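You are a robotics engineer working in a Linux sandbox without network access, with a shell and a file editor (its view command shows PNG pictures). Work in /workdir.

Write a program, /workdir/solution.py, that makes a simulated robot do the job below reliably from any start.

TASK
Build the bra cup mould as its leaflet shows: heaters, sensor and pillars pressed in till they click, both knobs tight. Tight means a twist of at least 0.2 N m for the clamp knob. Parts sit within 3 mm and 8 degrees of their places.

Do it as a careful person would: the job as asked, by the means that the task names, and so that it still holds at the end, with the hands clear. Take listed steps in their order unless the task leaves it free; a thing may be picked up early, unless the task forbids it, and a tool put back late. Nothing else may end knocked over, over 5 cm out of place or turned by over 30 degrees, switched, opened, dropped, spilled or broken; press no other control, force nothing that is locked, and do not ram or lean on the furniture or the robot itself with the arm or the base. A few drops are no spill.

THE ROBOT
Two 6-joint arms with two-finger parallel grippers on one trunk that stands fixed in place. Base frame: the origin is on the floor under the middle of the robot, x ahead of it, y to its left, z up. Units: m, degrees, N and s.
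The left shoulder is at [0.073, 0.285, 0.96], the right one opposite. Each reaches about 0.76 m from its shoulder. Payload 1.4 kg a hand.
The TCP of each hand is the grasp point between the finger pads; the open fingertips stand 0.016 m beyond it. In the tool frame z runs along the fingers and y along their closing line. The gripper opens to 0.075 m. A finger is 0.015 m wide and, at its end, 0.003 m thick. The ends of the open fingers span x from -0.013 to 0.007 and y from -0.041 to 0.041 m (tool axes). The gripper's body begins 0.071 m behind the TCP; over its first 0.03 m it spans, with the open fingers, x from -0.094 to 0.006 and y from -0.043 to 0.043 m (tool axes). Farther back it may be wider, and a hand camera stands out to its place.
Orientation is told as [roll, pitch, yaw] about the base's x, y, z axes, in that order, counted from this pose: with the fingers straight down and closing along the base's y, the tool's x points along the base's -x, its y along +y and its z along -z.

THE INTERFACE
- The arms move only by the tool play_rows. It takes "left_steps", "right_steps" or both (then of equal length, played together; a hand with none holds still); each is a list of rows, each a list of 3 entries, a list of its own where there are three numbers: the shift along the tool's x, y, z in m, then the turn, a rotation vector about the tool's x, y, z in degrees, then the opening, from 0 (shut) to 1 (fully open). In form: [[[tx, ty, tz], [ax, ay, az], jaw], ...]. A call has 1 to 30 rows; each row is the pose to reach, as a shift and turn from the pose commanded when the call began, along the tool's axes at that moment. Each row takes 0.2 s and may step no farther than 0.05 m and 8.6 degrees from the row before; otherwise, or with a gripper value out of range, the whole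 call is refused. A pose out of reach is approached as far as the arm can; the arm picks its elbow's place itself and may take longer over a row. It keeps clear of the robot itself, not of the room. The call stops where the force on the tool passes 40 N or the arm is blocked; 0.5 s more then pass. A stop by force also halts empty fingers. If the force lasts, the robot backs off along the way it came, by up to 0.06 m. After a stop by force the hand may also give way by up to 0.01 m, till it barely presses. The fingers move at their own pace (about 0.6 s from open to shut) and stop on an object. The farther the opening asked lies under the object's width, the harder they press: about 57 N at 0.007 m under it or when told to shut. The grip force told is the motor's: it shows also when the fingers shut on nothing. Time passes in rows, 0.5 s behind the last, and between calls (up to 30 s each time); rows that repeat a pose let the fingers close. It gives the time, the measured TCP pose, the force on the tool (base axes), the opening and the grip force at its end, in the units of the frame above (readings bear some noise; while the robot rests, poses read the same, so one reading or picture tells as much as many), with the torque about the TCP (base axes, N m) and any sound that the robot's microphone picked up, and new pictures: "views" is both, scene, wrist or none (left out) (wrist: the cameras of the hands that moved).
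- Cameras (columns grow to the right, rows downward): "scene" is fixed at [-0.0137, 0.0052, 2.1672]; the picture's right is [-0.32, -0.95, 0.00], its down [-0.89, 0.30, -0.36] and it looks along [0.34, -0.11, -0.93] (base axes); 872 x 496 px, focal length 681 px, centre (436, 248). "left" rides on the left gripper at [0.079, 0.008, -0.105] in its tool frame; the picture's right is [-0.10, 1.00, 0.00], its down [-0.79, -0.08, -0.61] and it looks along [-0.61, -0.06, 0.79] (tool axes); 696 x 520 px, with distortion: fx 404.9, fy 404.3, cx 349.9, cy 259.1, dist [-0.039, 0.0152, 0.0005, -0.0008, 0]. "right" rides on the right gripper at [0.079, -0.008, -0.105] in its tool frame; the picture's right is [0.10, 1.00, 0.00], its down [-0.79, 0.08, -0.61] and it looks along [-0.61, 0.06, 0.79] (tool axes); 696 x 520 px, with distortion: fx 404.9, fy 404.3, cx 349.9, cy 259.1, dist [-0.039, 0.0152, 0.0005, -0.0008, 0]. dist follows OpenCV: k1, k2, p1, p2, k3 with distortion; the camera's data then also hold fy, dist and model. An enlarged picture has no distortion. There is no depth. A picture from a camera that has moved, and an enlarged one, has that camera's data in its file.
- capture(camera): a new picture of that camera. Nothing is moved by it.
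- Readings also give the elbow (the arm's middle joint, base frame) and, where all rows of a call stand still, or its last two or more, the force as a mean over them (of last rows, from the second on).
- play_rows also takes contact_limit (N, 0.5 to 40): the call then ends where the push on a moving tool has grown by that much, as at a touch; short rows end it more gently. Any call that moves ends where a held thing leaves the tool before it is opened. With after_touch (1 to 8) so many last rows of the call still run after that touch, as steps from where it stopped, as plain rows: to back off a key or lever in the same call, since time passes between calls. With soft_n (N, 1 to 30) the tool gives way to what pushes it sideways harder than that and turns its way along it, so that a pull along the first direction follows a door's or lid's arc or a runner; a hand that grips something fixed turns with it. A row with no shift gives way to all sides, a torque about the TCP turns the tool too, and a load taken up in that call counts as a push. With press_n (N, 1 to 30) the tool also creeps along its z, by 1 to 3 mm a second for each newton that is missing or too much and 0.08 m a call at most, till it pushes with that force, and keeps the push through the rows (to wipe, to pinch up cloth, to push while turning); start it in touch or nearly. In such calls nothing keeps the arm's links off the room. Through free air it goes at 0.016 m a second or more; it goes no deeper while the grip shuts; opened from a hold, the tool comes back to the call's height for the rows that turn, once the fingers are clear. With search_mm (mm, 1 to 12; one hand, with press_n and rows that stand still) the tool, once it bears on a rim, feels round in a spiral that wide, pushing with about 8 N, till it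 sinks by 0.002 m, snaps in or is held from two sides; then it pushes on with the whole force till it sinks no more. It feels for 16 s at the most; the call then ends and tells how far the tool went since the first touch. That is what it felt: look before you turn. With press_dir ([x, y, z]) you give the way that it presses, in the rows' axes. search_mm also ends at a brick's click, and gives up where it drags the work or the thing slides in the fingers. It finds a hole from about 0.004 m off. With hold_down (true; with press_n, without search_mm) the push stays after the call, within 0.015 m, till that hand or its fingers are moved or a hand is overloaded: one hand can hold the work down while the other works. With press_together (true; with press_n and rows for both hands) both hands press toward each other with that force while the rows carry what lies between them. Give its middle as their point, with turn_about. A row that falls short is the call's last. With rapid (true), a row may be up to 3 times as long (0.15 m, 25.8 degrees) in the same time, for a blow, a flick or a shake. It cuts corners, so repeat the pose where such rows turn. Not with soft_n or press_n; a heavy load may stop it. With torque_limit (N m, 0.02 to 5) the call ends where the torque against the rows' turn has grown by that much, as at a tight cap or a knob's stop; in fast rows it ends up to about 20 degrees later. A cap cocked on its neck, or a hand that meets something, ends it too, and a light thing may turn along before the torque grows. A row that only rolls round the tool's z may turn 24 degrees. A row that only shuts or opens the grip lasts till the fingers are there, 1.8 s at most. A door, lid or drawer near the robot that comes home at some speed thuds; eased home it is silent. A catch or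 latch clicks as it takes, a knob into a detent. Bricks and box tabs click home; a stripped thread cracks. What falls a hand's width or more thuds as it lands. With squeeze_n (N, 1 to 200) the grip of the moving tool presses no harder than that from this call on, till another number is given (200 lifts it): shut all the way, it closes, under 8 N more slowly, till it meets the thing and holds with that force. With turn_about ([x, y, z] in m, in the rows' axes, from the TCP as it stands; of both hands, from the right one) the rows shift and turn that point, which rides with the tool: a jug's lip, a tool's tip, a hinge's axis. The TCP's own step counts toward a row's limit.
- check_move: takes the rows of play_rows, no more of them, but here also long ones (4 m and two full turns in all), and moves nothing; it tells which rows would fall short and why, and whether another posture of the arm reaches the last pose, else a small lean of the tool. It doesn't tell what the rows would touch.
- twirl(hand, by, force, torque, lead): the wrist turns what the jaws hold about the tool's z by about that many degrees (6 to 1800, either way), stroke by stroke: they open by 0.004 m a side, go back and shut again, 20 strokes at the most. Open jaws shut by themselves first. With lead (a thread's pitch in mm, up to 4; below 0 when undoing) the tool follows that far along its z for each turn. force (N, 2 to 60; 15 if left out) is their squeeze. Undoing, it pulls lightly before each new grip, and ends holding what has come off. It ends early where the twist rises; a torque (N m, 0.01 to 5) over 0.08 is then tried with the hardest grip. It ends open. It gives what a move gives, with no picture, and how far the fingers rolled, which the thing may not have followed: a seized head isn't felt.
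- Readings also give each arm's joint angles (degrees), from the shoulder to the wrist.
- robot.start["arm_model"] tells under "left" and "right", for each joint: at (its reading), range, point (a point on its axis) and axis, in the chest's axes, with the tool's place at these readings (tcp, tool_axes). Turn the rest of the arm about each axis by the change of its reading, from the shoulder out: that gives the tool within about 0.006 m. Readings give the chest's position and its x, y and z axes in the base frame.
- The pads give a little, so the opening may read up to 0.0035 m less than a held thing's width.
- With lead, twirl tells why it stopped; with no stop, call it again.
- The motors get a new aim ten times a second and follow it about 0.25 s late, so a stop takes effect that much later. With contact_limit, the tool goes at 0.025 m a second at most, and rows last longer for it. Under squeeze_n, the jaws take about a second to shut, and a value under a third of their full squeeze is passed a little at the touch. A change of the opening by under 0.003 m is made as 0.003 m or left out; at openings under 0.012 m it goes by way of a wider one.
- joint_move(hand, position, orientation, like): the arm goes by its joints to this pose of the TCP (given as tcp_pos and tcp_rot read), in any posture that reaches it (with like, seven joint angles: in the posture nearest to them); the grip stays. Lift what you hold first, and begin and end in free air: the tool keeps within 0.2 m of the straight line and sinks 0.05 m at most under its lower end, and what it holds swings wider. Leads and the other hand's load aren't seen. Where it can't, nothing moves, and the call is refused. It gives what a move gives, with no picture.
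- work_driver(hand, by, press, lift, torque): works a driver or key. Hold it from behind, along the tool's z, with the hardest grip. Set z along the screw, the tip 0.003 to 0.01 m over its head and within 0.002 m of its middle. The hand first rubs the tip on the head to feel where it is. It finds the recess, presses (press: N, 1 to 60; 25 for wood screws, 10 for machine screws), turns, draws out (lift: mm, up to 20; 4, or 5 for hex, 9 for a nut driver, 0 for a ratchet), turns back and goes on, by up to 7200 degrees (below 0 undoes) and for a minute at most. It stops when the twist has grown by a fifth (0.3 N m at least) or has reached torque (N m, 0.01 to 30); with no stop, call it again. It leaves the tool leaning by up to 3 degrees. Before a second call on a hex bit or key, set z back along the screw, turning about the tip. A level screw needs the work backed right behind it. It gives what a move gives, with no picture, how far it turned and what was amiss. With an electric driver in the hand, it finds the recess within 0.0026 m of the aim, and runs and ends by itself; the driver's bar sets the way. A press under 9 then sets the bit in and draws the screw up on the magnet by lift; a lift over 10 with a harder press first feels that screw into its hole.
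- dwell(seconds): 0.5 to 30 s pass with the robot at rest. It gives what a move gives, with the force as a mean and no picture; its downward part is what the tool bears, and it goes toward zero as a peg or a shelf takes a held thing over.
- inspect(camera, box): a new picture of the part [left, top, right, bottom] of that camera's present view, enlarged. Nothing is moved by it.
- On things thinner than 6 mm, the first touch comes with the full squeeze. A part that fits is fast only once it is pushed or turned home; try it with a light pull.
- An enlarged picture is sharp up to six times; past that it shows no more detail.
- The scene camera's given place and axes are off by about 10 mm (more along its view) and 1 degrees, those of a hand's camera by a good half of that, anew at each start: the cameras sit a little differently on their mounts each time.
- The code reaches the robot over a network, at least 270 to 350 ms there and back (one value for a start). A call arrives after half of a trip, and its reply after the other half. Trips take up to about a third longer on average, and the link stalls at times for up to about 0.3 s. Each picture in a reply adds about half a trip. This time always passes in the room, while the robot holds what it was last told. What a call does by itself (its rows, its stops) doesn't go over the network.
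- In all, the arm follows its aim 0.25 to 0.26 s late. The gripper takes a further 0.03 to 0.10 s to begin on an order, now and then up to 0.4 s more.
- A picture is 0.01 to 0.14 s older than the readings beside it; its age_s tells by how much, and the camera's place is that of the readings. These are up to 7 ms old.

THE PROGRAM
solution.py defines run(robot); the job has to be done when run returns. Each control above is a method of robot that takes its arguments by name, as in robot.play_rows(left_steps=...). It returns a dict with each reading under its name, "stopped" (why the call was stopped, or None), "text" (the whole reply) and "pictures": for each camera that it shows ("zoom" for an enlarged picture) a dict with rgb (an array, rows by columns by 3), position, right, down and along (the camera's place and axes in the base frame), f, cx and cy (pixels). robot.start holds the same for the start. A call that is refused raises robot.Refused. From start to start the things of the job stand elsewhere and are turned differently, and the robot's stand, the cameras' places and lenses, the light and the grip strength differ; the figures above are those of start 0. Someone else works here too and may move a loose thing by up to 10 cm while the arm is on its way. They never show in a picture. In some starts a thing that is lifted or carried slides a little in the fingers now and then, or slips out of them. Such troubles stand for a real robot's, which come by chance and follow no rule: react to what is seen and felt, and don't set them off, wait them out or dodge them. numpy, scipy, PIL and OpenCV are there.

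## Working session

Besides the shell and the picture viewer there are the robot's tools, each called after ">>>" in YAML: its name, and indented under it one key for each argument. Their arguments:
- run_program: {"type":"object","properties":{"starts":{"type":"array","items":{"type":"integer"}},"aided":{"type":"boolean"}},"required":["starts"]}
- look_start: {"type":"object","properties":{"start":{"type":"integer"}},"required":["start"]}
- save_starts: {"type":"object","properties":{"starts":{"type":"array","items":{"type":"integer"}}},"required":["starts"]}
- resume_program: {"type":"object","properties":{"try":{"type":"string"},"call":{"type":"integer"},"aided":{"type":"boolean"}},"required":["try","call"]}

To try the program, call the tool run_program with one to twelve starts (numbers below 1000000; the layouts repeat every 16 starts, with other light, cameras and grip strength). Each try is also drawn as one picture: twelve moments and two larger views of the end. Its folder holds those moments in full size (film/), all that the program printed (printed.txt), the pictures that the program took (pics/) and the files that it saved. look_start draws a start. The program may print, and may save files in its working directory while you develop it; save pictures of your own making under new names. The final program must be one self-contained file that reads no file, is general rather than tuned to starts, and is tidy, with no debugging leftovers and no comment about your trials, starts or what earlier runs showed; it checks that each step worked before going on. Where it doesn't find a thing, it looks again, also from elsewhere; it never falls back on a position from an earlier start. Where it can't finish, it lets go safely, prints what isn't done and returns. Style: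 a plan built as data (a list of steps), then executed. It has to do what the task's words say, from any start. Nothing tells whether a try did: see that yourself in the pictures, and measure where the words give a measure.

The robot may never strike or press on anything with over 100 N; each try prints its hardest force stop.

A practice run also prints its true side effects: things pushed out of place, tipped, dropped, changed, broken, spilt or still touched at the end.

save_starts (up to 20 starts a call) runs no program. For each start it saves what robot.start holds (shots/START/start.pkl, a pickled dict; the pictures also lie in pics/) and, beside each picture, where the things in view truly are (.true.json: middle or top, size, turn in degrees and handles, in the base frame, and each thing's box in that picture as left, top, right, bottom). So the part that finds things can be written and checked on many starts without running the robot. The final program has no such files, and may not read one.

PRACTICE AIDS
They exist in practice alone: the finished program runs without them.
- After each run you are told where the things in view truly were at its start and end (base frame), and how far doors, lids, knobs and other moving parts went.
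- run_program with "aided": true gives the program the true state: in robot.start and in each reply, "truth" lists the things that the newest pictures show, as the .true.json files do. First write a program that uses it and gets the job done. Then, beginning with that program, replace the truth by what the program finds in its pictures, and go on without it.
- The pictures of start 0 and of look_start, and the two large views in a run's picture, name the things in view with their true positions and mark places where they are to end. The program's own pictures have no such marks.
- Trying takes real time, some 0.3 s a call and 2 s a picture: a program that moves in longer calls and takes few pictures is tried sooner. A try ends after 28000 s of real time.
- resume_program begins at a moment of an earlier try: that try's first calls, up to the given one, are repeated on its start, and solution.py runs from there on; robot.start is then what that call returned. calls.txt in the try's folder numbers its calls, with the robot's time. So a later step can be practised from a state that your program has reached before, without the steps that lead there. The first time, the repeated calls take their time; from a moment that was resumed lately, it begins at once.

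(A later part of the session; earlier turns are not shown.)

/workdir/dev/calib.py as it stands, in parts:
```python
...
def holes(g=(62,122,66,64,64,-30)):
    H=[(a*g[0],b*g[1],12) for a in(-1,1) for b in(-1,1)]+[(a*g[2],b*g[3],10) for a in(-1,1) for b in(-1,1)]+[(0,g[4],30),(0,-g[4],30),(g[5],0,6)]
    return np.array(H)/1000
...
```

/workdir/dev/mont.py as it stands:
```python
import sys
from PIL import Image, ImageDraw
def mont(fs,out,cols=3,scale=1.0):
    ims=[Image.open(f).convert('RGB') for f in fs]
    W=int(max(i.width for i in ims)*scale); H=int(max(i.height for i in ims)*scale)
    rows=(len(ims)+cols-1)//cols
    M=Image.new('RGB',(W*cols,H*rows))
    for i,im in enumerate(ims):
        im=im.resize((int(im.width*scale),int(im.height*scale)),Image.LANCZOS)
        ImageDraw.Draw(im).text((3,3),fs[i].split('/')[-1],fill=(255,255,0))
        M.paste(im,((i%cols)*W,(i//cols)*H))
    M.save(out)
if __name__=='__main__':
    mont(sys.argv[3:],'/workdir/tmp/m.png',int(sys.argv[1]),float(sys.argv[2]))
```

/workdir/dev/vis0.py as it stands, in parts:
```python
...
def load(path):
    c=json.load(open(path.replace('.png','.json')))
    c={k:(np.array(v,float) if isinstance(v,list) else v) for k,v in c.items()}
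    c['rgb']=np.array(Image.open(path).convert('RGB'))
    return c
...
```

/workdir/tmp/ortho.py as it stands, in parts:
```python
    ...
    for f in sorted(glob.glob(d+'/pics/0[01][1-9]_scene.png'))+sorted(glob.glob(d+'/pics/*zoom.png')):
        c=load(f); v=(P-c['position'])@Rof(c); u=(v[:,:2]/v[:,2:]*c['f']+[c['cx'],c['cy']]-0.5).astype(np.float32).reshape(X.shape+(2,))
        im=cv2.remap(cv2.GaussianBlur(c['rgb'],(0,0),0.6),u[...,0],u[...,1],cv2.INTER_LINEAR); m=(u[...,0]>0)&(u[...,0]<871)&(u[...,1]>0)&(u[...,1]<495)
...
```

```bash
mkdir -p /workdir/dev/src; cd /workdir/dev/src; cat > 00_head.py <<'EOF'
"""Builds the bra cup mould of the leaflet with two soft arms.

The world frame is the robot's base frame, levelled on the mould's plate. All lengths are in
metres and all angles in radians. Poses are 4 x 4 matrices, or stacks of them.
"""
import itertools
from dataclasses import dataclass, field

import cv2
import numpy as np
from scipy.optimize import least_squares
from scipy.spatial.transform import Rotation

MM = 0.001
DEG = np.pi / 180
TABLE = 0.74
X, Y, Z = np.eye(3)


class Trouble(Exception):
    """A step did not work as meant."""
EOF
cat > 10_geometry.py <<'EOF'
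# ------------------------------------------------------------------ geometry


def unit(v):
    return v / np.maximum(np.linalg.norm(v, axis=-1, keepdims=True), 1e-12)


def shift(x=0.0, y=0.0, z=0.0):
    x, y, z = np.broadcast_arrays(x, y, z)
    T = np.tile(np.eye(4), x.shape + (1, 1))
    T[..., 0, 3], T[..., 1, 3], T[..., 2, 3] = x, y, z
    return T


def rot(axis, angle):
    """Turn about the x, y or z axis."""
    i, j = {"x": (1, 2), "y": (2, 0), "z": (0, 1)}[axis]
    T = np.tile(np.eye(4), np.shape(angle) + (1, 1))
    T[..., i, i] = T[..., j, j] = np.cos(angle)
    T[..., j, i], T[..., i, j] = np.sin(angle), -np.sin(angle)
    return T


def pose(position, axes):
    T = shift(*position)
    T[:3, :3] = axes
    return T


def inverse(T):
    return np.linalg.inv(T)


def apply(T, points):
    return points @ np.swapaxes(T[..., :3, :3], -1, -2) + T[..., None, :3, 3]


def moved(T, twist):
    """T shifted by twist[:3] and turned about its own origin by twist[3:], in world axes."""
    return pose(T[:3, 3] + twist[:3], Rotation.from_rotvec(twist[3:]).as_matrix() @ T[:3, :3])


def difference(A, B):
    """The twist that takes B to A."""
    turn = Rotation.from_matrix(A[..., :3, :3] @ np.swapaxes(B[..., :3, :3], -1, -2)).as_rotvec()
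    return np.concatenate([A[..., :3, 3] - B[..., :3, 3], turn], -1)


def between(A, B, count):
    """Poses on the straight way from A to B, without A."""
    twist = difference(B, A)
    return np.array([moved(A, twist * k / count) for k in range(1, count + 1)])


def raised(T, height):
    return shift(z=height) @ T


def angle_between(a, b):
    return np.arccos(np.clip(np.sum(unit(a) * unit(b), -1), -1, 1))


def tool_axes(heading, tilt, spin=0.0):
    """Fingers down, leaning by tilt toward heading with the camera below, then spun."""
    return rot("z", heading) @ rot("y", np.pi - tilt) @ rot("z", spin)


def grid(*values):
    return [v.ravel() for v in np.meshgrid(*values, indexing="ij")]


class Solids:
    """A set of boxes and cylinders, with signed distances and sight lines."""

    def __init__(self, poses=(), halves=(), rounds=()):
        self.poses = np.reshape(poses, (-1, 4, 4))
        self.halves = np.reshape(halves, (-1, 3))
        self.rounds = np.array(rounds, bool)

    def __add__(self, other):
        return Solids(np.r_[self.poses, other.poses], np.r_[self.halves, other.halves],
                      np.r_[self.rounds, other.rounds])

    def at(self, T):
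        return Solids(T @ self.poses, self.halves, self.rounds)

    def distance(self, points, far=0.06):
        """Distance of each point from the nearest solid, told up to far."""
        flat = points.reshape(-1, 3)
        result = np.full(len(flat), far)
        x, y, z = np.ascontiguousarray(flat.T)
        for T, half, is_round in zip(self.poses, self.halves, self.rounds):
            span = np.abs(T[:3, :3]) @ half + far
            near = np.flatnonzero((np.abs(z - T[2, 3]) < span[2]) & (np.abs(x - T[0, 3]) < span[0])
                                  & (np.abs(y - T[1, 3]) < span[1]))
            if len(near):
                local = np.abs((flat[near] - T[:3, 3]) @ T[:3, :3])
                if is_round:
                    local[:, 0], local[:, 1] = np.hypot(local[:, 0], local[:, 1]), -1.0
                out = local - half
                gap = np.linalg.norm(np.maximum(out, 0), axis=1) + np.minimum(out.max(1), 0)
                result[near] = np.minimum(result[near], gap)
        return result.reshape(points.shape[:-1])

    def hide(self, points, eye, depth=0.3 * MM):
        """Which points lie behind a solid, seen from the eye."""
        steps = np.geomspace(1.5 * MM, 0.16, 40)
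        ray = points[:, None] + unit(eye - points)[:, None] * steps[:, None]
        return self.distance(ray, far=0.001).min(1) < -depth


def box(x, y, z):
    """A box from its three ranges."""
    span = np.array([x, y, z], float)
    return Solids([shift(*span.mean(1))], [(span[:, 1] - span[:, 0]) / 2], [False])


def cylinder(radius, z, x=0.0, y=0.0):
    return Solids([shift(x, y, (z[0] + z[1]) / 2)], [[radius, radius, (z[1] - z[0]) / 2]], [True])
EOF
cat > 20_picture.py <<'EOF'
# ------------------------------------------------------------------ pictures and outline fitting


def given_place(data):
    """The camera's pose as the robot tells it."""
    axes = np.stack([data["right"], data["down"], data["along"]], 1)
    return pose(data["position"], Rotation.from_matrix(axes).as_matrix())


class Picture:
    """A pinhole picture and the pose of its camera in the world."""

    def __init__(self, rgb, f, centre, place):
        self.rgb, self.f, self.centre, self.place = rgb, f, np.array(centre, float), place
        self.tone = cv2.GaussianBlur(np.log(rgb.astype(np.float32) + 25), (0, 0), 0.8)
        self.screen = Solids()

    @classmethod
    def of(cls, data, place):
        rgb, f = np.ascontiguousarray(data["rgb"]), data["f"]
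        cx, cy = data["cx"] - 0.5, data["cy"] - 0.5
        if np.any(data.get("dist", 0)):
            lens = np.array([[f, 0, cx], [0, data.get("fy", f), cy], [0, 0, 1]])
            pinhole = np.array([[f, 0, cx], [0, f, cy], [0, 0, 1]])
            maps = cv2.initUndistortRectifyMap(lens, np.array(data["dist"], float), None, pinhole,
                                               rgb.shape[1::-1], cv2.CV_32FC1)
            rgb = cv2.remap(rgb, *maps, cv2.INTER_CUBIC, borderMode=cv2.BORDER_REPLICATE)
        return cls(rgb, f, (cx, cy), place)

    @property
    def eye(self):
        return self.place[:3, 3]

    def project(self, points):
        local = (points - self.eye) @ self.place[:3, :3]
        return local[..., :2] / np.maximum(local[..., 2:], 1e-3) * self.f + self.centre

    def inside(self, pixels, border=2):
        size = np.array(self.rgb.shape[1::-1])
        return np.all((pixels > border) & (pixels < size - 1 - border), -1)

    def on_level(self, pixels, height):
        """Where the sight lines of these pixels cross a level plane."""
        flat = (pixels - self.centre) / self.f
        rays = np.concatenate([flat, np.ones_like(flat[..., :1])], -1) @ self.place[:3, :3].T
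        return self.eye + rays * (height - self.eye[2]) / np.minimum(rays[..., 2:], -1e-3)

    def pixel_size(self, point):
        return max((point - self.eye) @ self.place[:3, 2], 0.02) / self.f

    def sample(self, image, pixels):
        """Values of an image of this picture's size at a 2-d array of pixels."""
        return cv2.remap(image, pixels.astype(np.float32), None, cv2.INTER_LINEAR,
                         borderMode=cv2.BORDER_REPLICATE)

    def edges(self, pixels, normals, signs, reach):
        """Offset along each normal of the best edge within reach, and its strength."""
        step = 0.5
        offsets = np.arange(-np.ceil(reach / step) - 2, np.ceil(reach / step) + 3) * step
        line = pixels[:, None] + normals[:, None] * offsets[:, None]
        side = normals[:, None, ::-1] * [1.2, -1.2]
        tone = sum(self.sample(self.tone, line + k * side) for k in (-1, 0, 1)) / 3
        slope = (tone[:, 2:] - tone[:, :-2]) / (2 * step)
        strength = np.sqrt(np.mean(slope ** 2, 2))
        strength[slope.mean(2) * signs[:, None] < 0] *= 0.1
        left, middle, right = strength[:, :-2], strength[:, 1:-1], strength[:, 2:]
        offsets = offsets[2:-2]
        merit = np.sqrt(middle) * np.exp(-0.5 * (offsets / reach) ** 2)
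        best = np.arange(len(pixels)), (merit * ((middle >= left) & (middle >= right))).argmax(1)
        a, b, c = left[best], middle[best], right[best]
        fine = np.clip(0.5 * (a - c) / np.minimum(a - 2 * b + c, -1e-6), -0.5, 0.5)
        return offsets[best[1]] + fine * step, b * ((b >= a) & (b >= c))


@dataclass
class Shape:
    """A body: solids that fill it and the lines that show in pictures.

    rings are (x, y, z, radius, sign) about the z axis, with sign 1 where they are darker inside.
    sides are (x, y, z0, z1, radius) of cylinders. lines are pairs of end points.
    """
    solids: Solids
    rings: list = field(default_factory=list)
    sides: list = field(default_factory=list)
    lines: list = field(default_factory=list)

    def outline(self, eye, spacing):
        """Points, tangents and contrast signs of the lines, seen from an eye in body axes."""
        parts = []

        def add_line(a, b):
            count = int(np.clip(np.linalg.norm(b - a) / spacing, 4, 40))
            along = (np.arange(count)[:, None] + 0.5) / count
            parts.append((a + (b - a) * along, np.tile(unit(b - a), (count, 1)), np.zeros(count)))

        for x, y, z, radius, sign in self.rings:
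            count = int(np.clip(2 * np.pi * radius / spacing, 16, 96))
            angle = np.arange(count)[:, None] * 2 * np.pi / count
            out = np.cos(angle) * X + np.sin(angle) * Y
            parts.append(([x, y, z] + radius * out, np.cross(Z, out), np.full(count, sign * np.sign(eye[2] - z))))
        for x, y, z0, z1, radius in self.sides:
            toward = np.array([eye[0] - x, eye[1] - y, 0])
            cosine = radius / max(np.linalg.norm(toward), 1e-6)
            if cosine < 0.9:
                for sense in (-1, 1):
                    out = cosine * unit(toward) + sense * np.sqrt(1 - cosine ** 2) * np.cross(Z, unit(toward))
                    add_line([x, y, z0] + radius * out, [x, y, z1] + radius * out)
        for a, b in self.lines:
            add_line(np.array(a, float), np.array(b, float))
        return [np.concatenate(column) for column in zip(*parts)]

    def trace(self, picture, T, others=None):
        """The visible outline at pose T: world points, pixels, normals and signs."""
        eye = apply(inverse(T), picture.eye[None])[0]
        points, tangents, signs = self.outline(eye, 3 * picture.pixel_size(T[:3, 3]))
        points, tangents = apply(T, points), tangents @ T[:3, :3].T
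        pixels = picture.project(points)
        normals = unit(picture.project(points + 0.1 * MM * tangents) - pixels)[:, ::-1] * [-1, 1]
        seen = picture.inside(pixels, 4) & ~self.solids.at(T).hide(points, picture.eye)
        seen &= ~(picture.screen + (others or Solids())).hide(points, picture.eye, -0.9 * MM)
        return points[seen], pixels[seen], normals[seen], signs[seen]


@dataclass
class Fit:
    """A fitted pose, the share of the visible outline that lies on edges, and its size."""
    pose: np.ndarray
    support: float
    count: int


def freedom(shifts, turns, axes=np.eye(3)):
    """Twists by which a pose may be expected to be off, along and about these axes."""
    twists = np.zeros((6, 6))
    twists[:3, :3], twists[3:, 3:] = axes * np.multiply(shifts, MM), axes * np.multiply(turns, DEG)
    return twists


EDGE = 0.012


def fit_outline(pictures, shape, start, twists, reach, others=None):
    """Move a shape along the twists till its outline lies on the pictures' edges."""
    amounts, T, found = np.zeros(twists.shape[1]), start, Fit(start, 0.0, 0)
    for share in (1.0, 0.7, 0.5, 0.3, 0.15, 0.0, 0.0):
        rows, gaps, strengths, widths = [], [], [], []
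        for picture in pictures:
            points, pixels, normals, signs = shape.trace(picture, T, others)
            if len(points) < 4:
                continue
            width = max(2.0, share * reach / picture.pixel_size(T[:3, 3]))
            gap, strength = picture.edges(pixels, normals, signs, width)
            local = (points - picture.eye) @ picture.place[:3, :3]
            pull = np.c_[normals, -np.sum(normals * local[:, :2], 1) / local[:, 2]] * picture.f / local[:, 2:]
            pull = pull @ picture.place[:3, :3].T
            rows.append(np.c_[pull, np.cross(points - T[:3, 3], pull)] @ twists)
            gaps.append(gap), strengths.append(strength), widths.append(np.full(len(gap), width))
        if not rows:
            return found
        rows, gaps, strengths, widths = map(np.concatenate, (rows, gaps, strengths, widths))
        trust = np.clip(strengths / (3 * EDGE), 0, 1) ** 2
        step = np.zeros_like(amounts)
        for tightness in (1.0, 0.5, 0.3, 0.3):
            weight = trust / (1 + ((gaps - rows @ step) / (tightness * widths)) ** 2) ** 2 / (0.4 * widths) ** 2
            step = np.linalg.solve(rows.T * weight @ rows + np.eye(len(step)), rows.T * weight @ gaps - amounts)
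        amounts = amounts + step
        T = moved(start, twists @ amounts)
        found = Fit(T, np.mean((strengths > EDGE) & (np.abs(gaps - rows @ step) < 1.0)), len(gaps))
    return found


def dark_holes(picture, height):
    """Middles (as complex numbers) and diameters of the round dark spots on a level plane."""
    grey = cv2.GaussianBlur(picture.rgb.max(2), (0, 0), 0.7)
    middles, sizes = [], []
    for level in np.geomspace(14, 130, 9):
        for contour in cv2.findContours((grey < level).astype(np.uint8), cv2.RETR_LIST, cv2.CHAIN_APPROX_NONE)[0]:
            if not 10 <= len(contour) <= 500 or cv2.contourArea(contour, True) > 0:
                continue
            flat = (picture.on_level(contour[:, 0].astype(float), height)[:, :2] / MM).astype(np.float32)
            (x, y), (short, long), _ = cv2.fitEllipse(flat)
            if 3 < short and long < min(40, 1.5 * short) and cv2.contourArea(flat) > 0.72 * short * long:
                middle = complex(x, y) * MM
                size = (short + long) / 2 * MM + picture.pixel_size(np.array([x * MM, y * MM, height]))
                twins = [k for k, m in enumerate(middles) if abs(m - middle) < 3 * MM]
                if twins:
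                    middles[twins[0]], sizes[twins[0]] = middle, size
                else:
                    middles.append(middle), sizes.append(size)
    return np.array(middles), np.array(sizes)


def match_holes(picture, pattern, height, slack, near=None):
    """Find a pattern of (x, y, diameter) holes: the pose, and the pixels of the matched holes."""
    seen, sizes = dark_holes(picture, height)
    if len(seen) < 4:
        return None, {}
    model = pattern[:, 0] + 1j * pattern[:, 1]
    alike = np.abs(np.log(sizes[:, None] / pattern[:, 2])) < 0.35
    spot, hole = np.nonzero(alike)
    a, b = np.triu_indices(len(spot), 1)
    a, b = a[hole[a] != hole[b]], b[hole[a] != hole[b]]
    turn = (seen[spot[a]] - seen[spot[b]]) / (model[hole[a]] - model[hole[b]])
    origin = seen[spot[a]] - turn * model[hole[a]]
    keep = np.abs(np.abs(turn) - 1) < slack
    if near is not None:
        keep &= (np.abs(origin - complex(*near[:2, 3])) < 0.09) & (np.abs(turn - complex(*near[:2, 0])) < 0.35)
    if not keep.any():
        return None, {}
    turn, origin = turn[keep], origin[keep]
    gaps = np.abs((turn[:, None] * model + origin[:, None])[:, None] - seen[:, None]) + ~alike
    tolerance = 2 * MM + 0.05 * slack
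    best = np.maximum(0, 1 - (gaps.min(1) / tolerance) ** 2).sum(1).argmax()
    pixels = picture.project(np.c_[seen.real, seen.imag, np.full(len(seen), height)])
    matched = {k: pixels[gap.argmin()] for k, gap in enumerate(gaps[best].T) if gap.min() < tolerance}
    return shift(origin[best].real, origin[best].imag, height) @ rot("z", np.angle(turn[best])), matched
EOF
cat > 30_arm.py <<'EOF'
# ------------------------------------------------------------------ the arms

SHOULDER, UPPER_ARM, FOREARM, WRIST, HAND_LENGTH, HAND_OFFSET = 0.02, 0.264, 0.2522, 0.074, 0.1663, 0.044
ELBOW_BEND = 13.76 * DEG
JOINT_RANGE = np.array([[-148, -88, 2, -88, -88, -118], [173, 118, 175, 88, 88, 118]]) * DEG
STIFFNESS = np.array([80.0, 80.0, 80.0, 10.0, 10.0, 10.0])
FRICTION = np.array([0.24, 0.85, 0.6, 0.4, 0.46, 0.42]) * DEG
GEAR_GIVE = np.array([0.05, 0.07, 0.03, 0.4, 0.2, 0.0]) * DEG
GEAR_PLAY = np.array([0.2, 0.0, 0.0, 0.08, 0.07, 0.07]) * DEG
PLAY_TORQUE = np.array([0.2, 0.2, 0.2, 0.04, 0.04, 0.04])
LINK_MASSES = np.array([1.24, 0.85, 0.46, 0.35, 0.55])
# How far off may be: the base's place and turn, the joint zeros, the camera's place and turn.
ERROR_SIZES = np.repeat([20 * MM, 1.5 * DEG, 3 * DEG, 3 * DEG, 4 * MM, 0.4 * DEG], 3)
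FULL_OPENING = 0.075


def link_frames(q):
    """Frames at the shoulder, the elbow, the two wrist joints and the TCP, in the arm's base."""
    q = np.moveaxis(q, -1, 0)
    shoulder = rot("z", q[0]) @ shift(SHOULDER) @ rot("y", q[1])
    elbow = shoulder @ shift(z=UPPER_ARM) @ rot("y", q[2] - ELBOW_BEND)
    pitch = elbow @ shift(z=FOREARM) @ rot("y", q[3] + ELBOW_BEND)
    yaw = pitch @ shift(z=WRIST) @ rot("x", q[4])
    return shoulder, elbow, pitch, yaw, yaw @ rot("z", q[5]) @ shift(HAND_OFFSET, 0, HAND_LENGTH)


def forward(q):
    return link_frames(q)[-1]


def backward(T):
    """Joint angles for TCP poses in the arm's base; not a number where out of reach."""
    wrist = (T @ shift(-HAND_OFFSET, 0, -HAND_LENGTH))[..., :3, 3]
    heading = np.arctan2(wrist[..., 1], wrist[..., 0])
    turned = rot("z", -heading) @ T
    pitch = np.arctan2(turned[..., 0, 2], turned[..., 2, 2]) % (2 * np.pi)
    yaw = -np.arcsin(np.clip(turned[..., 1, 2], -1, 1))
    rolled = rot("x", -yaw) @ rot("y", -pitch) @ turned
    out = np.hypot(wrist[..., 0], wrist[..., 1]) - SHOULDER - WRIST * np.sin(pitch)
    up = wrist[..., 2] - WRIST * np.cos(pitch)
    cosine = (out ** 2 + up ** 2 - UPPER_ARM ** 2 - FOREARM ** 2) / (2 * UPPER_ARM * FOREARM)
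    bend = np.arccos(np.where(np.abs(cosine) < 1, cosine, np.nan))
    lift = np.arctan2(out, up) - np.arctan2(FOREARM * np.sin(bend), UPPER_ARM + FOREARM * np.cos(bend))
    return np.stack([heading, lift, bend + ELBOW_BEND, pitch - lift - bend - ELBOW_BEND, yaw,
                     np.arctan2(rolled[..., 1, 0], rolled[..., 0, 0])], -1)


def joint_axes(q):
    """A point on each joint's axis, the axes, and the TCP pose."""
    shoulder, elbow, pitch, yaw, tcp = link_frames(q)
    points = np.array([np.zeros(3)] + [T[:3, 3] for T in (shoulder, elbow, pitch, yaw, yaw)])
    return points, np.array([Z, shoulder[:3, 1], elbow[:3, 1], pitch[:3, 1], yaw[:3, 0], yaw[:3, 2]]), tcp


def jacobian(q):
    points, axes, tcp = joint_axes(q)
    return np.c_[np.cross(axes, tcp[:3, 3] - points), axes].T


def holding_torque(q):
    """The torques with which the motors bear the arm's own weight."""
    p, axes, tcp = joint_axes(q)
    centres = np.array([(p[1] + p[2]) / 2, 0.45 * p[2] + 0.55 * p[3], 0.2 * p[3] + 0.8 * p[4], p[4],
                        p[4] + tcp[:3, :3] @ [0.005, 0, 0.085]])
    arms = np.cross(centres[None] - p[:, None], 9.81 * Z) * LINK_MASSES[:, None]
    return np.triu(np.einsum("jmk,jk->jm", arms, axes), -1).sum(1)


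def gear_slip(q, command):
    """How far the links trail what the motors read."""
    torque = STIFFNESS * (command - q) + holding_torque(q)
    return GEAR_GIVE * torque + GEAR_PLAY * np.tanh(torque / PLAY_TORQUE)


class Arm:
    """One arm: its calibrated kinematics, and moves that allow for its friction and softness.

    Joint angles are those of the links; only `motors` and `command` are as the motors read them.
    """

    def __init__(self, robot, side):
        self.robot, self.side = robot, side
        self.sign = 1 if side == "right" else -1
        self.mirror = np.array([self.sign, 1, 1, 1, self.sign, self.sign])
        self.limits = np.sort(JOINT_RANGE * self.mirror, 0)
        self.given_base = shift(0.06, -0.3 * self.sign, 0.96)
        self.errors, self.views = np.zeros(18), []
        self.read(robot.start)
        self.given_mount = inverse(self.given_base @ forward(self.motors)) @ given_place(robot.start["pictures"][side])
        self.command = self.motors.copy()
        self.opening = FULL_OPENING
        self.lags = np.array([-FRICTION, FRICTION])
        self.rising = np.ones(6, bool)
        self.held = None

    def read(self, reply):
        angles = np.delete(reply[self.side + "_joint angles"], 2) - np.array([0, 0, 0, 0, 90, 0])
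        axes = Rotation.from_euler("xyz", reply[self.side + "_tcp_rot"], degrees=True).as_matrix()
        tcp = pose(reply[self.side + "_tcp_pos"], axes) @ rot("y", np.pi)
        self.motors = np.nanmean([angles * DEG * self.mirror, backward(inverse(self.given_base) @ tcp)], 0)
        self.width = reply[self.side + "_width"]
        self.reply = reply

    def call(self, control, **arguments):
        try:
            self.read(getattr(self.robot, control)(**arguments))
        except self.robot.Refused as refusal:
            raise Trouble(f"the {self.side} arm refused a move: {refusal}") from refusal
        return self.reply

    @property
    def base(self):
        return moved(self.given_base, self.errors[:6])

    @property
    def joints(self):
        return self.motors + self.errors[6:12] - gear_slip(self.motors, self.command)

    @property
    def tool(self):
        return self.base @ forward(self.joints)

    @property
    def mount(self):
        return moved(self.given_mount, self.errors[12:])

    def solve(self, T):
        return backward(inverse(self.base) @ T)

    def room(self, q):
        """The least angle left to a joint's limit; below zero where out of reach."""
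        motors = q - self.errors[6:12]
        room = np.minimum(motors - self.limits[0], self.limits[1] - motors)
        room[..., 2] = np.minimum(room[..., 2], np.minimum(q[..., 2], motors[..., 2]) - ELBOW_BEND - 12 * DEG)
        return np.nan_to_num(room.min(-1), nan=-1.0)

    def calibrate(self, place):
        """Refit the arm's errors, given where its camera truly is now."""
        self.views.append((self.motors - gear_slip(self.motors, self.command), place))
        joints, places = map(np.array, zip(*self.views))

        def misfit(sizes):
            errors = sizes * ERROR_SIZES
            camera = moved(self.given_base, errors[:6]) @ forward(joints + errors[6:12]) @ moved(self.given_mount, errors[12:])
            off = difference(camera @ shift(z=0.2), places @ shift(z=0.2))
            return np.r_[(off / np.repeat([0.5 * MM, 0.12 * DEG], 3)).ravel(), sizes]

        self.errors = least_squares(misfit, self.errors / ERROR_SIZES, loss="soft_l1", f_scale=2.0).x * ERROR_SIZES

    def resync(self):
        """Make the commanded pose known again, by an absolute move to where the arm is."""
        T = self.given_base @ forward(self.motors)
        angles = Rotation.from_matrix((T @ rot("y", np.pi))[:3, :3]).as_euler("xyz", degrees=True)
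        command = self.motors.copy()
        self.call("joint_move", hand=self.side, position=T[:3, 3].tolist(), orientation=angles.tolist())
        self.command = command

    def send(self, commands, **options):
        """Play motor commands as rows, split where they are too long."""
        steps, last = [], self.command
        for command in np.clip(commands, self.limits[0] + 0.3 * DEG, self.limits[1] - 0.3 * DEG):
            command[2] = max(command[2], ELBOW_BEND + 4 * DEG)
            for count in range(1, 80):
                part = np.linspace(last, command, count + 1)
                poses = forward(part)
                twists = difference(poses[1:], poses[:-1])
                if (np.linalg.norm(twists.reshape(-1, 2, 3), axis=2) < [0.045, 8 * DEG]).all():
                    break
            steps += list(part[1:])
            last = command
        while steps:
            count = next(n for n in range(min(30, len(steps)), 0, -1)
                         if np.abs(steps[n - 1] - self.command).sum() < 170 * DEG or n == 1)
            part, steps = np.array(steps[:count]), steps[count:]
            twists = difference(inverse(forward(self.command)) @ forward(part), np.eye(4))
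            rows = [[t[:3].tolist(), (t[3:] / DEG).tolist(), self.opening / FULL_OPENING] for t in twists]
            self.call("play_rows", **{self.side + "_steps": rows}, **options)
            self.command = part[-1]
            if self.reply["stopped"]:
                self.command = self.motors.copy()
                raise Trouble(f"the {self.side} arm was stopped: {self.reply['stopped']}")

    def follow(self, path, wrench=np.zeros(6), learn=True, **options):
        """Lead the links along joint angles, pushing with a wrench (or one for each point).

        Each motor is told to go farther by the lag that its friction causes. In free air the lag is
        learnt from where the arm comes to rest.
        """
        start = last = self.joints
        commands = []
        for q, push in zip(path, np.broadcast_to(wrench, (len(path), 6))):
            self.rising = np.where(np.abs(q - last) > 0.04 * DEG, q > last, self.rising)
            lag = np.where(self.rising, self.lags[1], self.lags[0]) + jacobian(q).T @ push / STIFFNESS
            commands.append(q - self.errors[6:12] + gear_slip(q, q + lag) + lag)
            last = q
        self.send(np.array(commands), **options)
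        if learn:
            miss = np.clip(last - self.joints, -2 * DEG, 2 * DEG)
            far = np.abs(last - start).max() > 8 * DEG
            self.lags += miss * (far | np.array([~self.rising, self.rising]))
            middle = np.clip(self.lags.mean(0), -4 * DEG, 4 * DEG)
            half = np.clip((self.lags[1] - self.lags[0]) / 2, 0.3 * FRICTION, 2 * FRICTION)
            self.lags = np.array([middle - half, middle + half])

    def line(self, T, step=0.015, **options):
        """Move the tool straight to a pose."""
        twist = difference(T, self.tool)
        count = int(max(np.linalg.norm(twist[:3]) / step, np.linalg.norm(twist[3:]) / (5 * DEG))) + 1
        path = self.solve(between(self.tool, T, count))
        if self.room(path).min() < -0.5 * DEG:
            raise Trouble(f"the {self.side} arm does not reach")
        self.follow(path, **options)

    def miss(self, T):
        """How far the fingers are from a pose."""
        twist = difference(T, self.tool)
        return np.linalg.norm(twist[:3]) + 0.02 * np.linalg.norm(twist[3:])

    def settle(self, T, tolerance=0.8 * MM, tries=5):
        for _ in range(tries):
            if self.miss(T) < tolerance:
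                break
            self.line(T)

    def grip(self, opening, **options):
        self.opening = float(np.clip(opening, 0, FULL_OPENING))
        self.send(np.array([self.command]), **options)
        return self.width

    def look(self, box=None):
        """A picture of the hand's camera, enlarged where a box is given."""
        if box is None:
            data = self.robot.capture(camera=self.side)["pictures"][self.side]
        else:
            data = self.robot.inspect(camera=self.side, box=[float(v) for v in box])["pictures"]["zoom"]
        return Picture.of(data, self.tool @ self.mount)
EOF
cd /workdir; python3 - <<'EOF'
import pickle,json
s=pickle.load(open('shots/13/start.pkl','rb'))
print({k:(type(v).__name__) for k,v in s.items()})
print({k:v for k,v in s['pictures']['right'].items() if k!='rgb'})
print(json.load(open('runs/009_start0/pics/010_zoom.json')))
for n in (13,29,45): print(json.load(open(f'runs/008_start{n}/pics/000_scene.json')))
log=pickle.load(open('runs/009_start0/log.pkl','rb'))
print(log[-1][2].keys()); print(log[-8][2]['text'][:900])
EOF
```

```text
{'stopped': 'NoneType', 'text': 'str', 'time': 'float', 'left_tcp_pos': 'list', 'left_tcp_rot': 'list', 'left_wrist_force': 'list', 'left_torque': 'list', 'left_width': 'float', 'left_grasp_force': 'float', 'left_joint angles': 'list', 'left_elbow': 'list', 'right_tcp_pos': 'list', 'right_tcp_rot': 'list', 'right_wrist_force': 'list', 'right_torque': 'list', 'right_width': 'float', 'right_grasp_force': 'float', 'right_joint angles': 'list', 'right_elbow': 'list', 'chest position': 'list', 'chest axes': 'list', 'pictures': 'dict', 'arm_model': 'dict'}
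{'position': array([ 0.1931, -0.2945,  1.0936]), 'right': array([-0.099 ,  0.995 ,  0.0094]), 'down': array([0.7773, 0.0713, 0.6251]), 'along': array([ 0.6213,  0.0691, -0.7806]), 'f': 404.9, 'cx': 349.9, 'cy': 259.1, 'fy': 404.3, 'dist': array([-0.039 ,  0.0152,  0.0005, -0.0008,  0.    ]), 'model': 'radial', 'age_s': 0.114}
{'position': [-0.0137, 0.0052, 2.1672], 'right': [-0.3174, -0.9483, 0.0], 'down': [-0.8854, 0.2963, -0.3581], 'along': [0.3396, -0.1137, -0.9337], 'f': 1673.1, 'cx': 898.2, 'cy': 430.9, 'age_s': 0.081}
{'position': [0.1306, -0.2803, 1.8671], 'right': [0.8304, -0.5572, 0.0], 'down': [-0.5338, -0.7955, -0.2867], 'along': [0.1597, 0.2381, -0.958], 'f': 545.7, 'cx': 436.0, 'cy': 248.0, 'age_s': 0.099}
{'position': [-0.5765, -1.0398, 2.042], 'right': [0.7347, -0.6784, 0.0], 'down': [-0.4517, -0.4892, -0.746], 'along': [0.5061, 0.5481, -0.6659], 'f': 681.4, 'cx': 436.0, 'cy': 248.0, 'age_s': 0.072}
{'position': [0.0672, -0.9755, 1.2503], 'right': [0.9381, -0.3463, 0.0], 'down': [-0.153, -0.4145, -0.8971], 'along': [0.3106, 0.8416, -0.4419], 'f': 642.1, 'cx': 436.0, 'cy': 248.0, 'age_s': 0.12}
dict_keys(['stopped', 'text', '2.46 times; it has an f, cx and cy of its own', 'truth', 'pictures'])
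time: 15.0
left_tcp_pos: [-0.0399, 0.5163, 0.9895]
left_tcp_rot: [0.0, -0.1, 114.8]
left_wrist_force: [0.8, -0.7, -0.7]
left_torque: [0.0, 0.01, -0.02]
left_width: 0.0751
left_grasp_force: 0.1
left_joint angles: [-114.8, 2.1, 0.0, 100.2, 77.6, 90.0, 0.1]
left_elbow: [0.0481, 0.327, 1.224]
right_tcp_pos: [-0.041, -0.518, 0.9943]
right_tcp_rot: [-0.1, -0.5, -114.6]
right_wrist_force: [-1.5, -0.2, 0.9]
right_torque: [-0.02, 0.0, 0.01]
right_width: 0.0751
right_grasp_force: 0.0
right_joint angles: [-114.7, 2.2, 0.0, 99.1, 78.2, 90.1, -0.2]
right_elbow: [0.0472, -0.3269, 1.224]
right joints allow a turn about the tool's z of: [120.0, -120.0]
chest position: [0.0, 0.0, 0.96]
chest axes: [[1.0, 0.0, 0.0], [0.0, 1.0, 0.0], [0.0, 0.0, 1.0]]
```

```bash
cd /workdir; ls runs/008_start45/pics/*.png | head -8; python3 dev/mont.py 2 1.0 $(ls runs/008_start45/pics/*right.png | sed -n '2p;9p') $(ls runs/008_start29/pics/*left.png | sed -n '3p') runs/008_start45/pics/000_scene.png
```

```text
runs/008_start45/pics/000_left.png
runs/008_start45/pics/000_right.png
runs/008_start45/pics/000_scene.png
runs/008_start45/pics/006_zoom.png
runs/008_start45/pics/007_right.png
runs/008_start45/pics/009_right.png
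runs/008_start45/pics/011_right.png
runs/008_start45/pics/012_right.png
```

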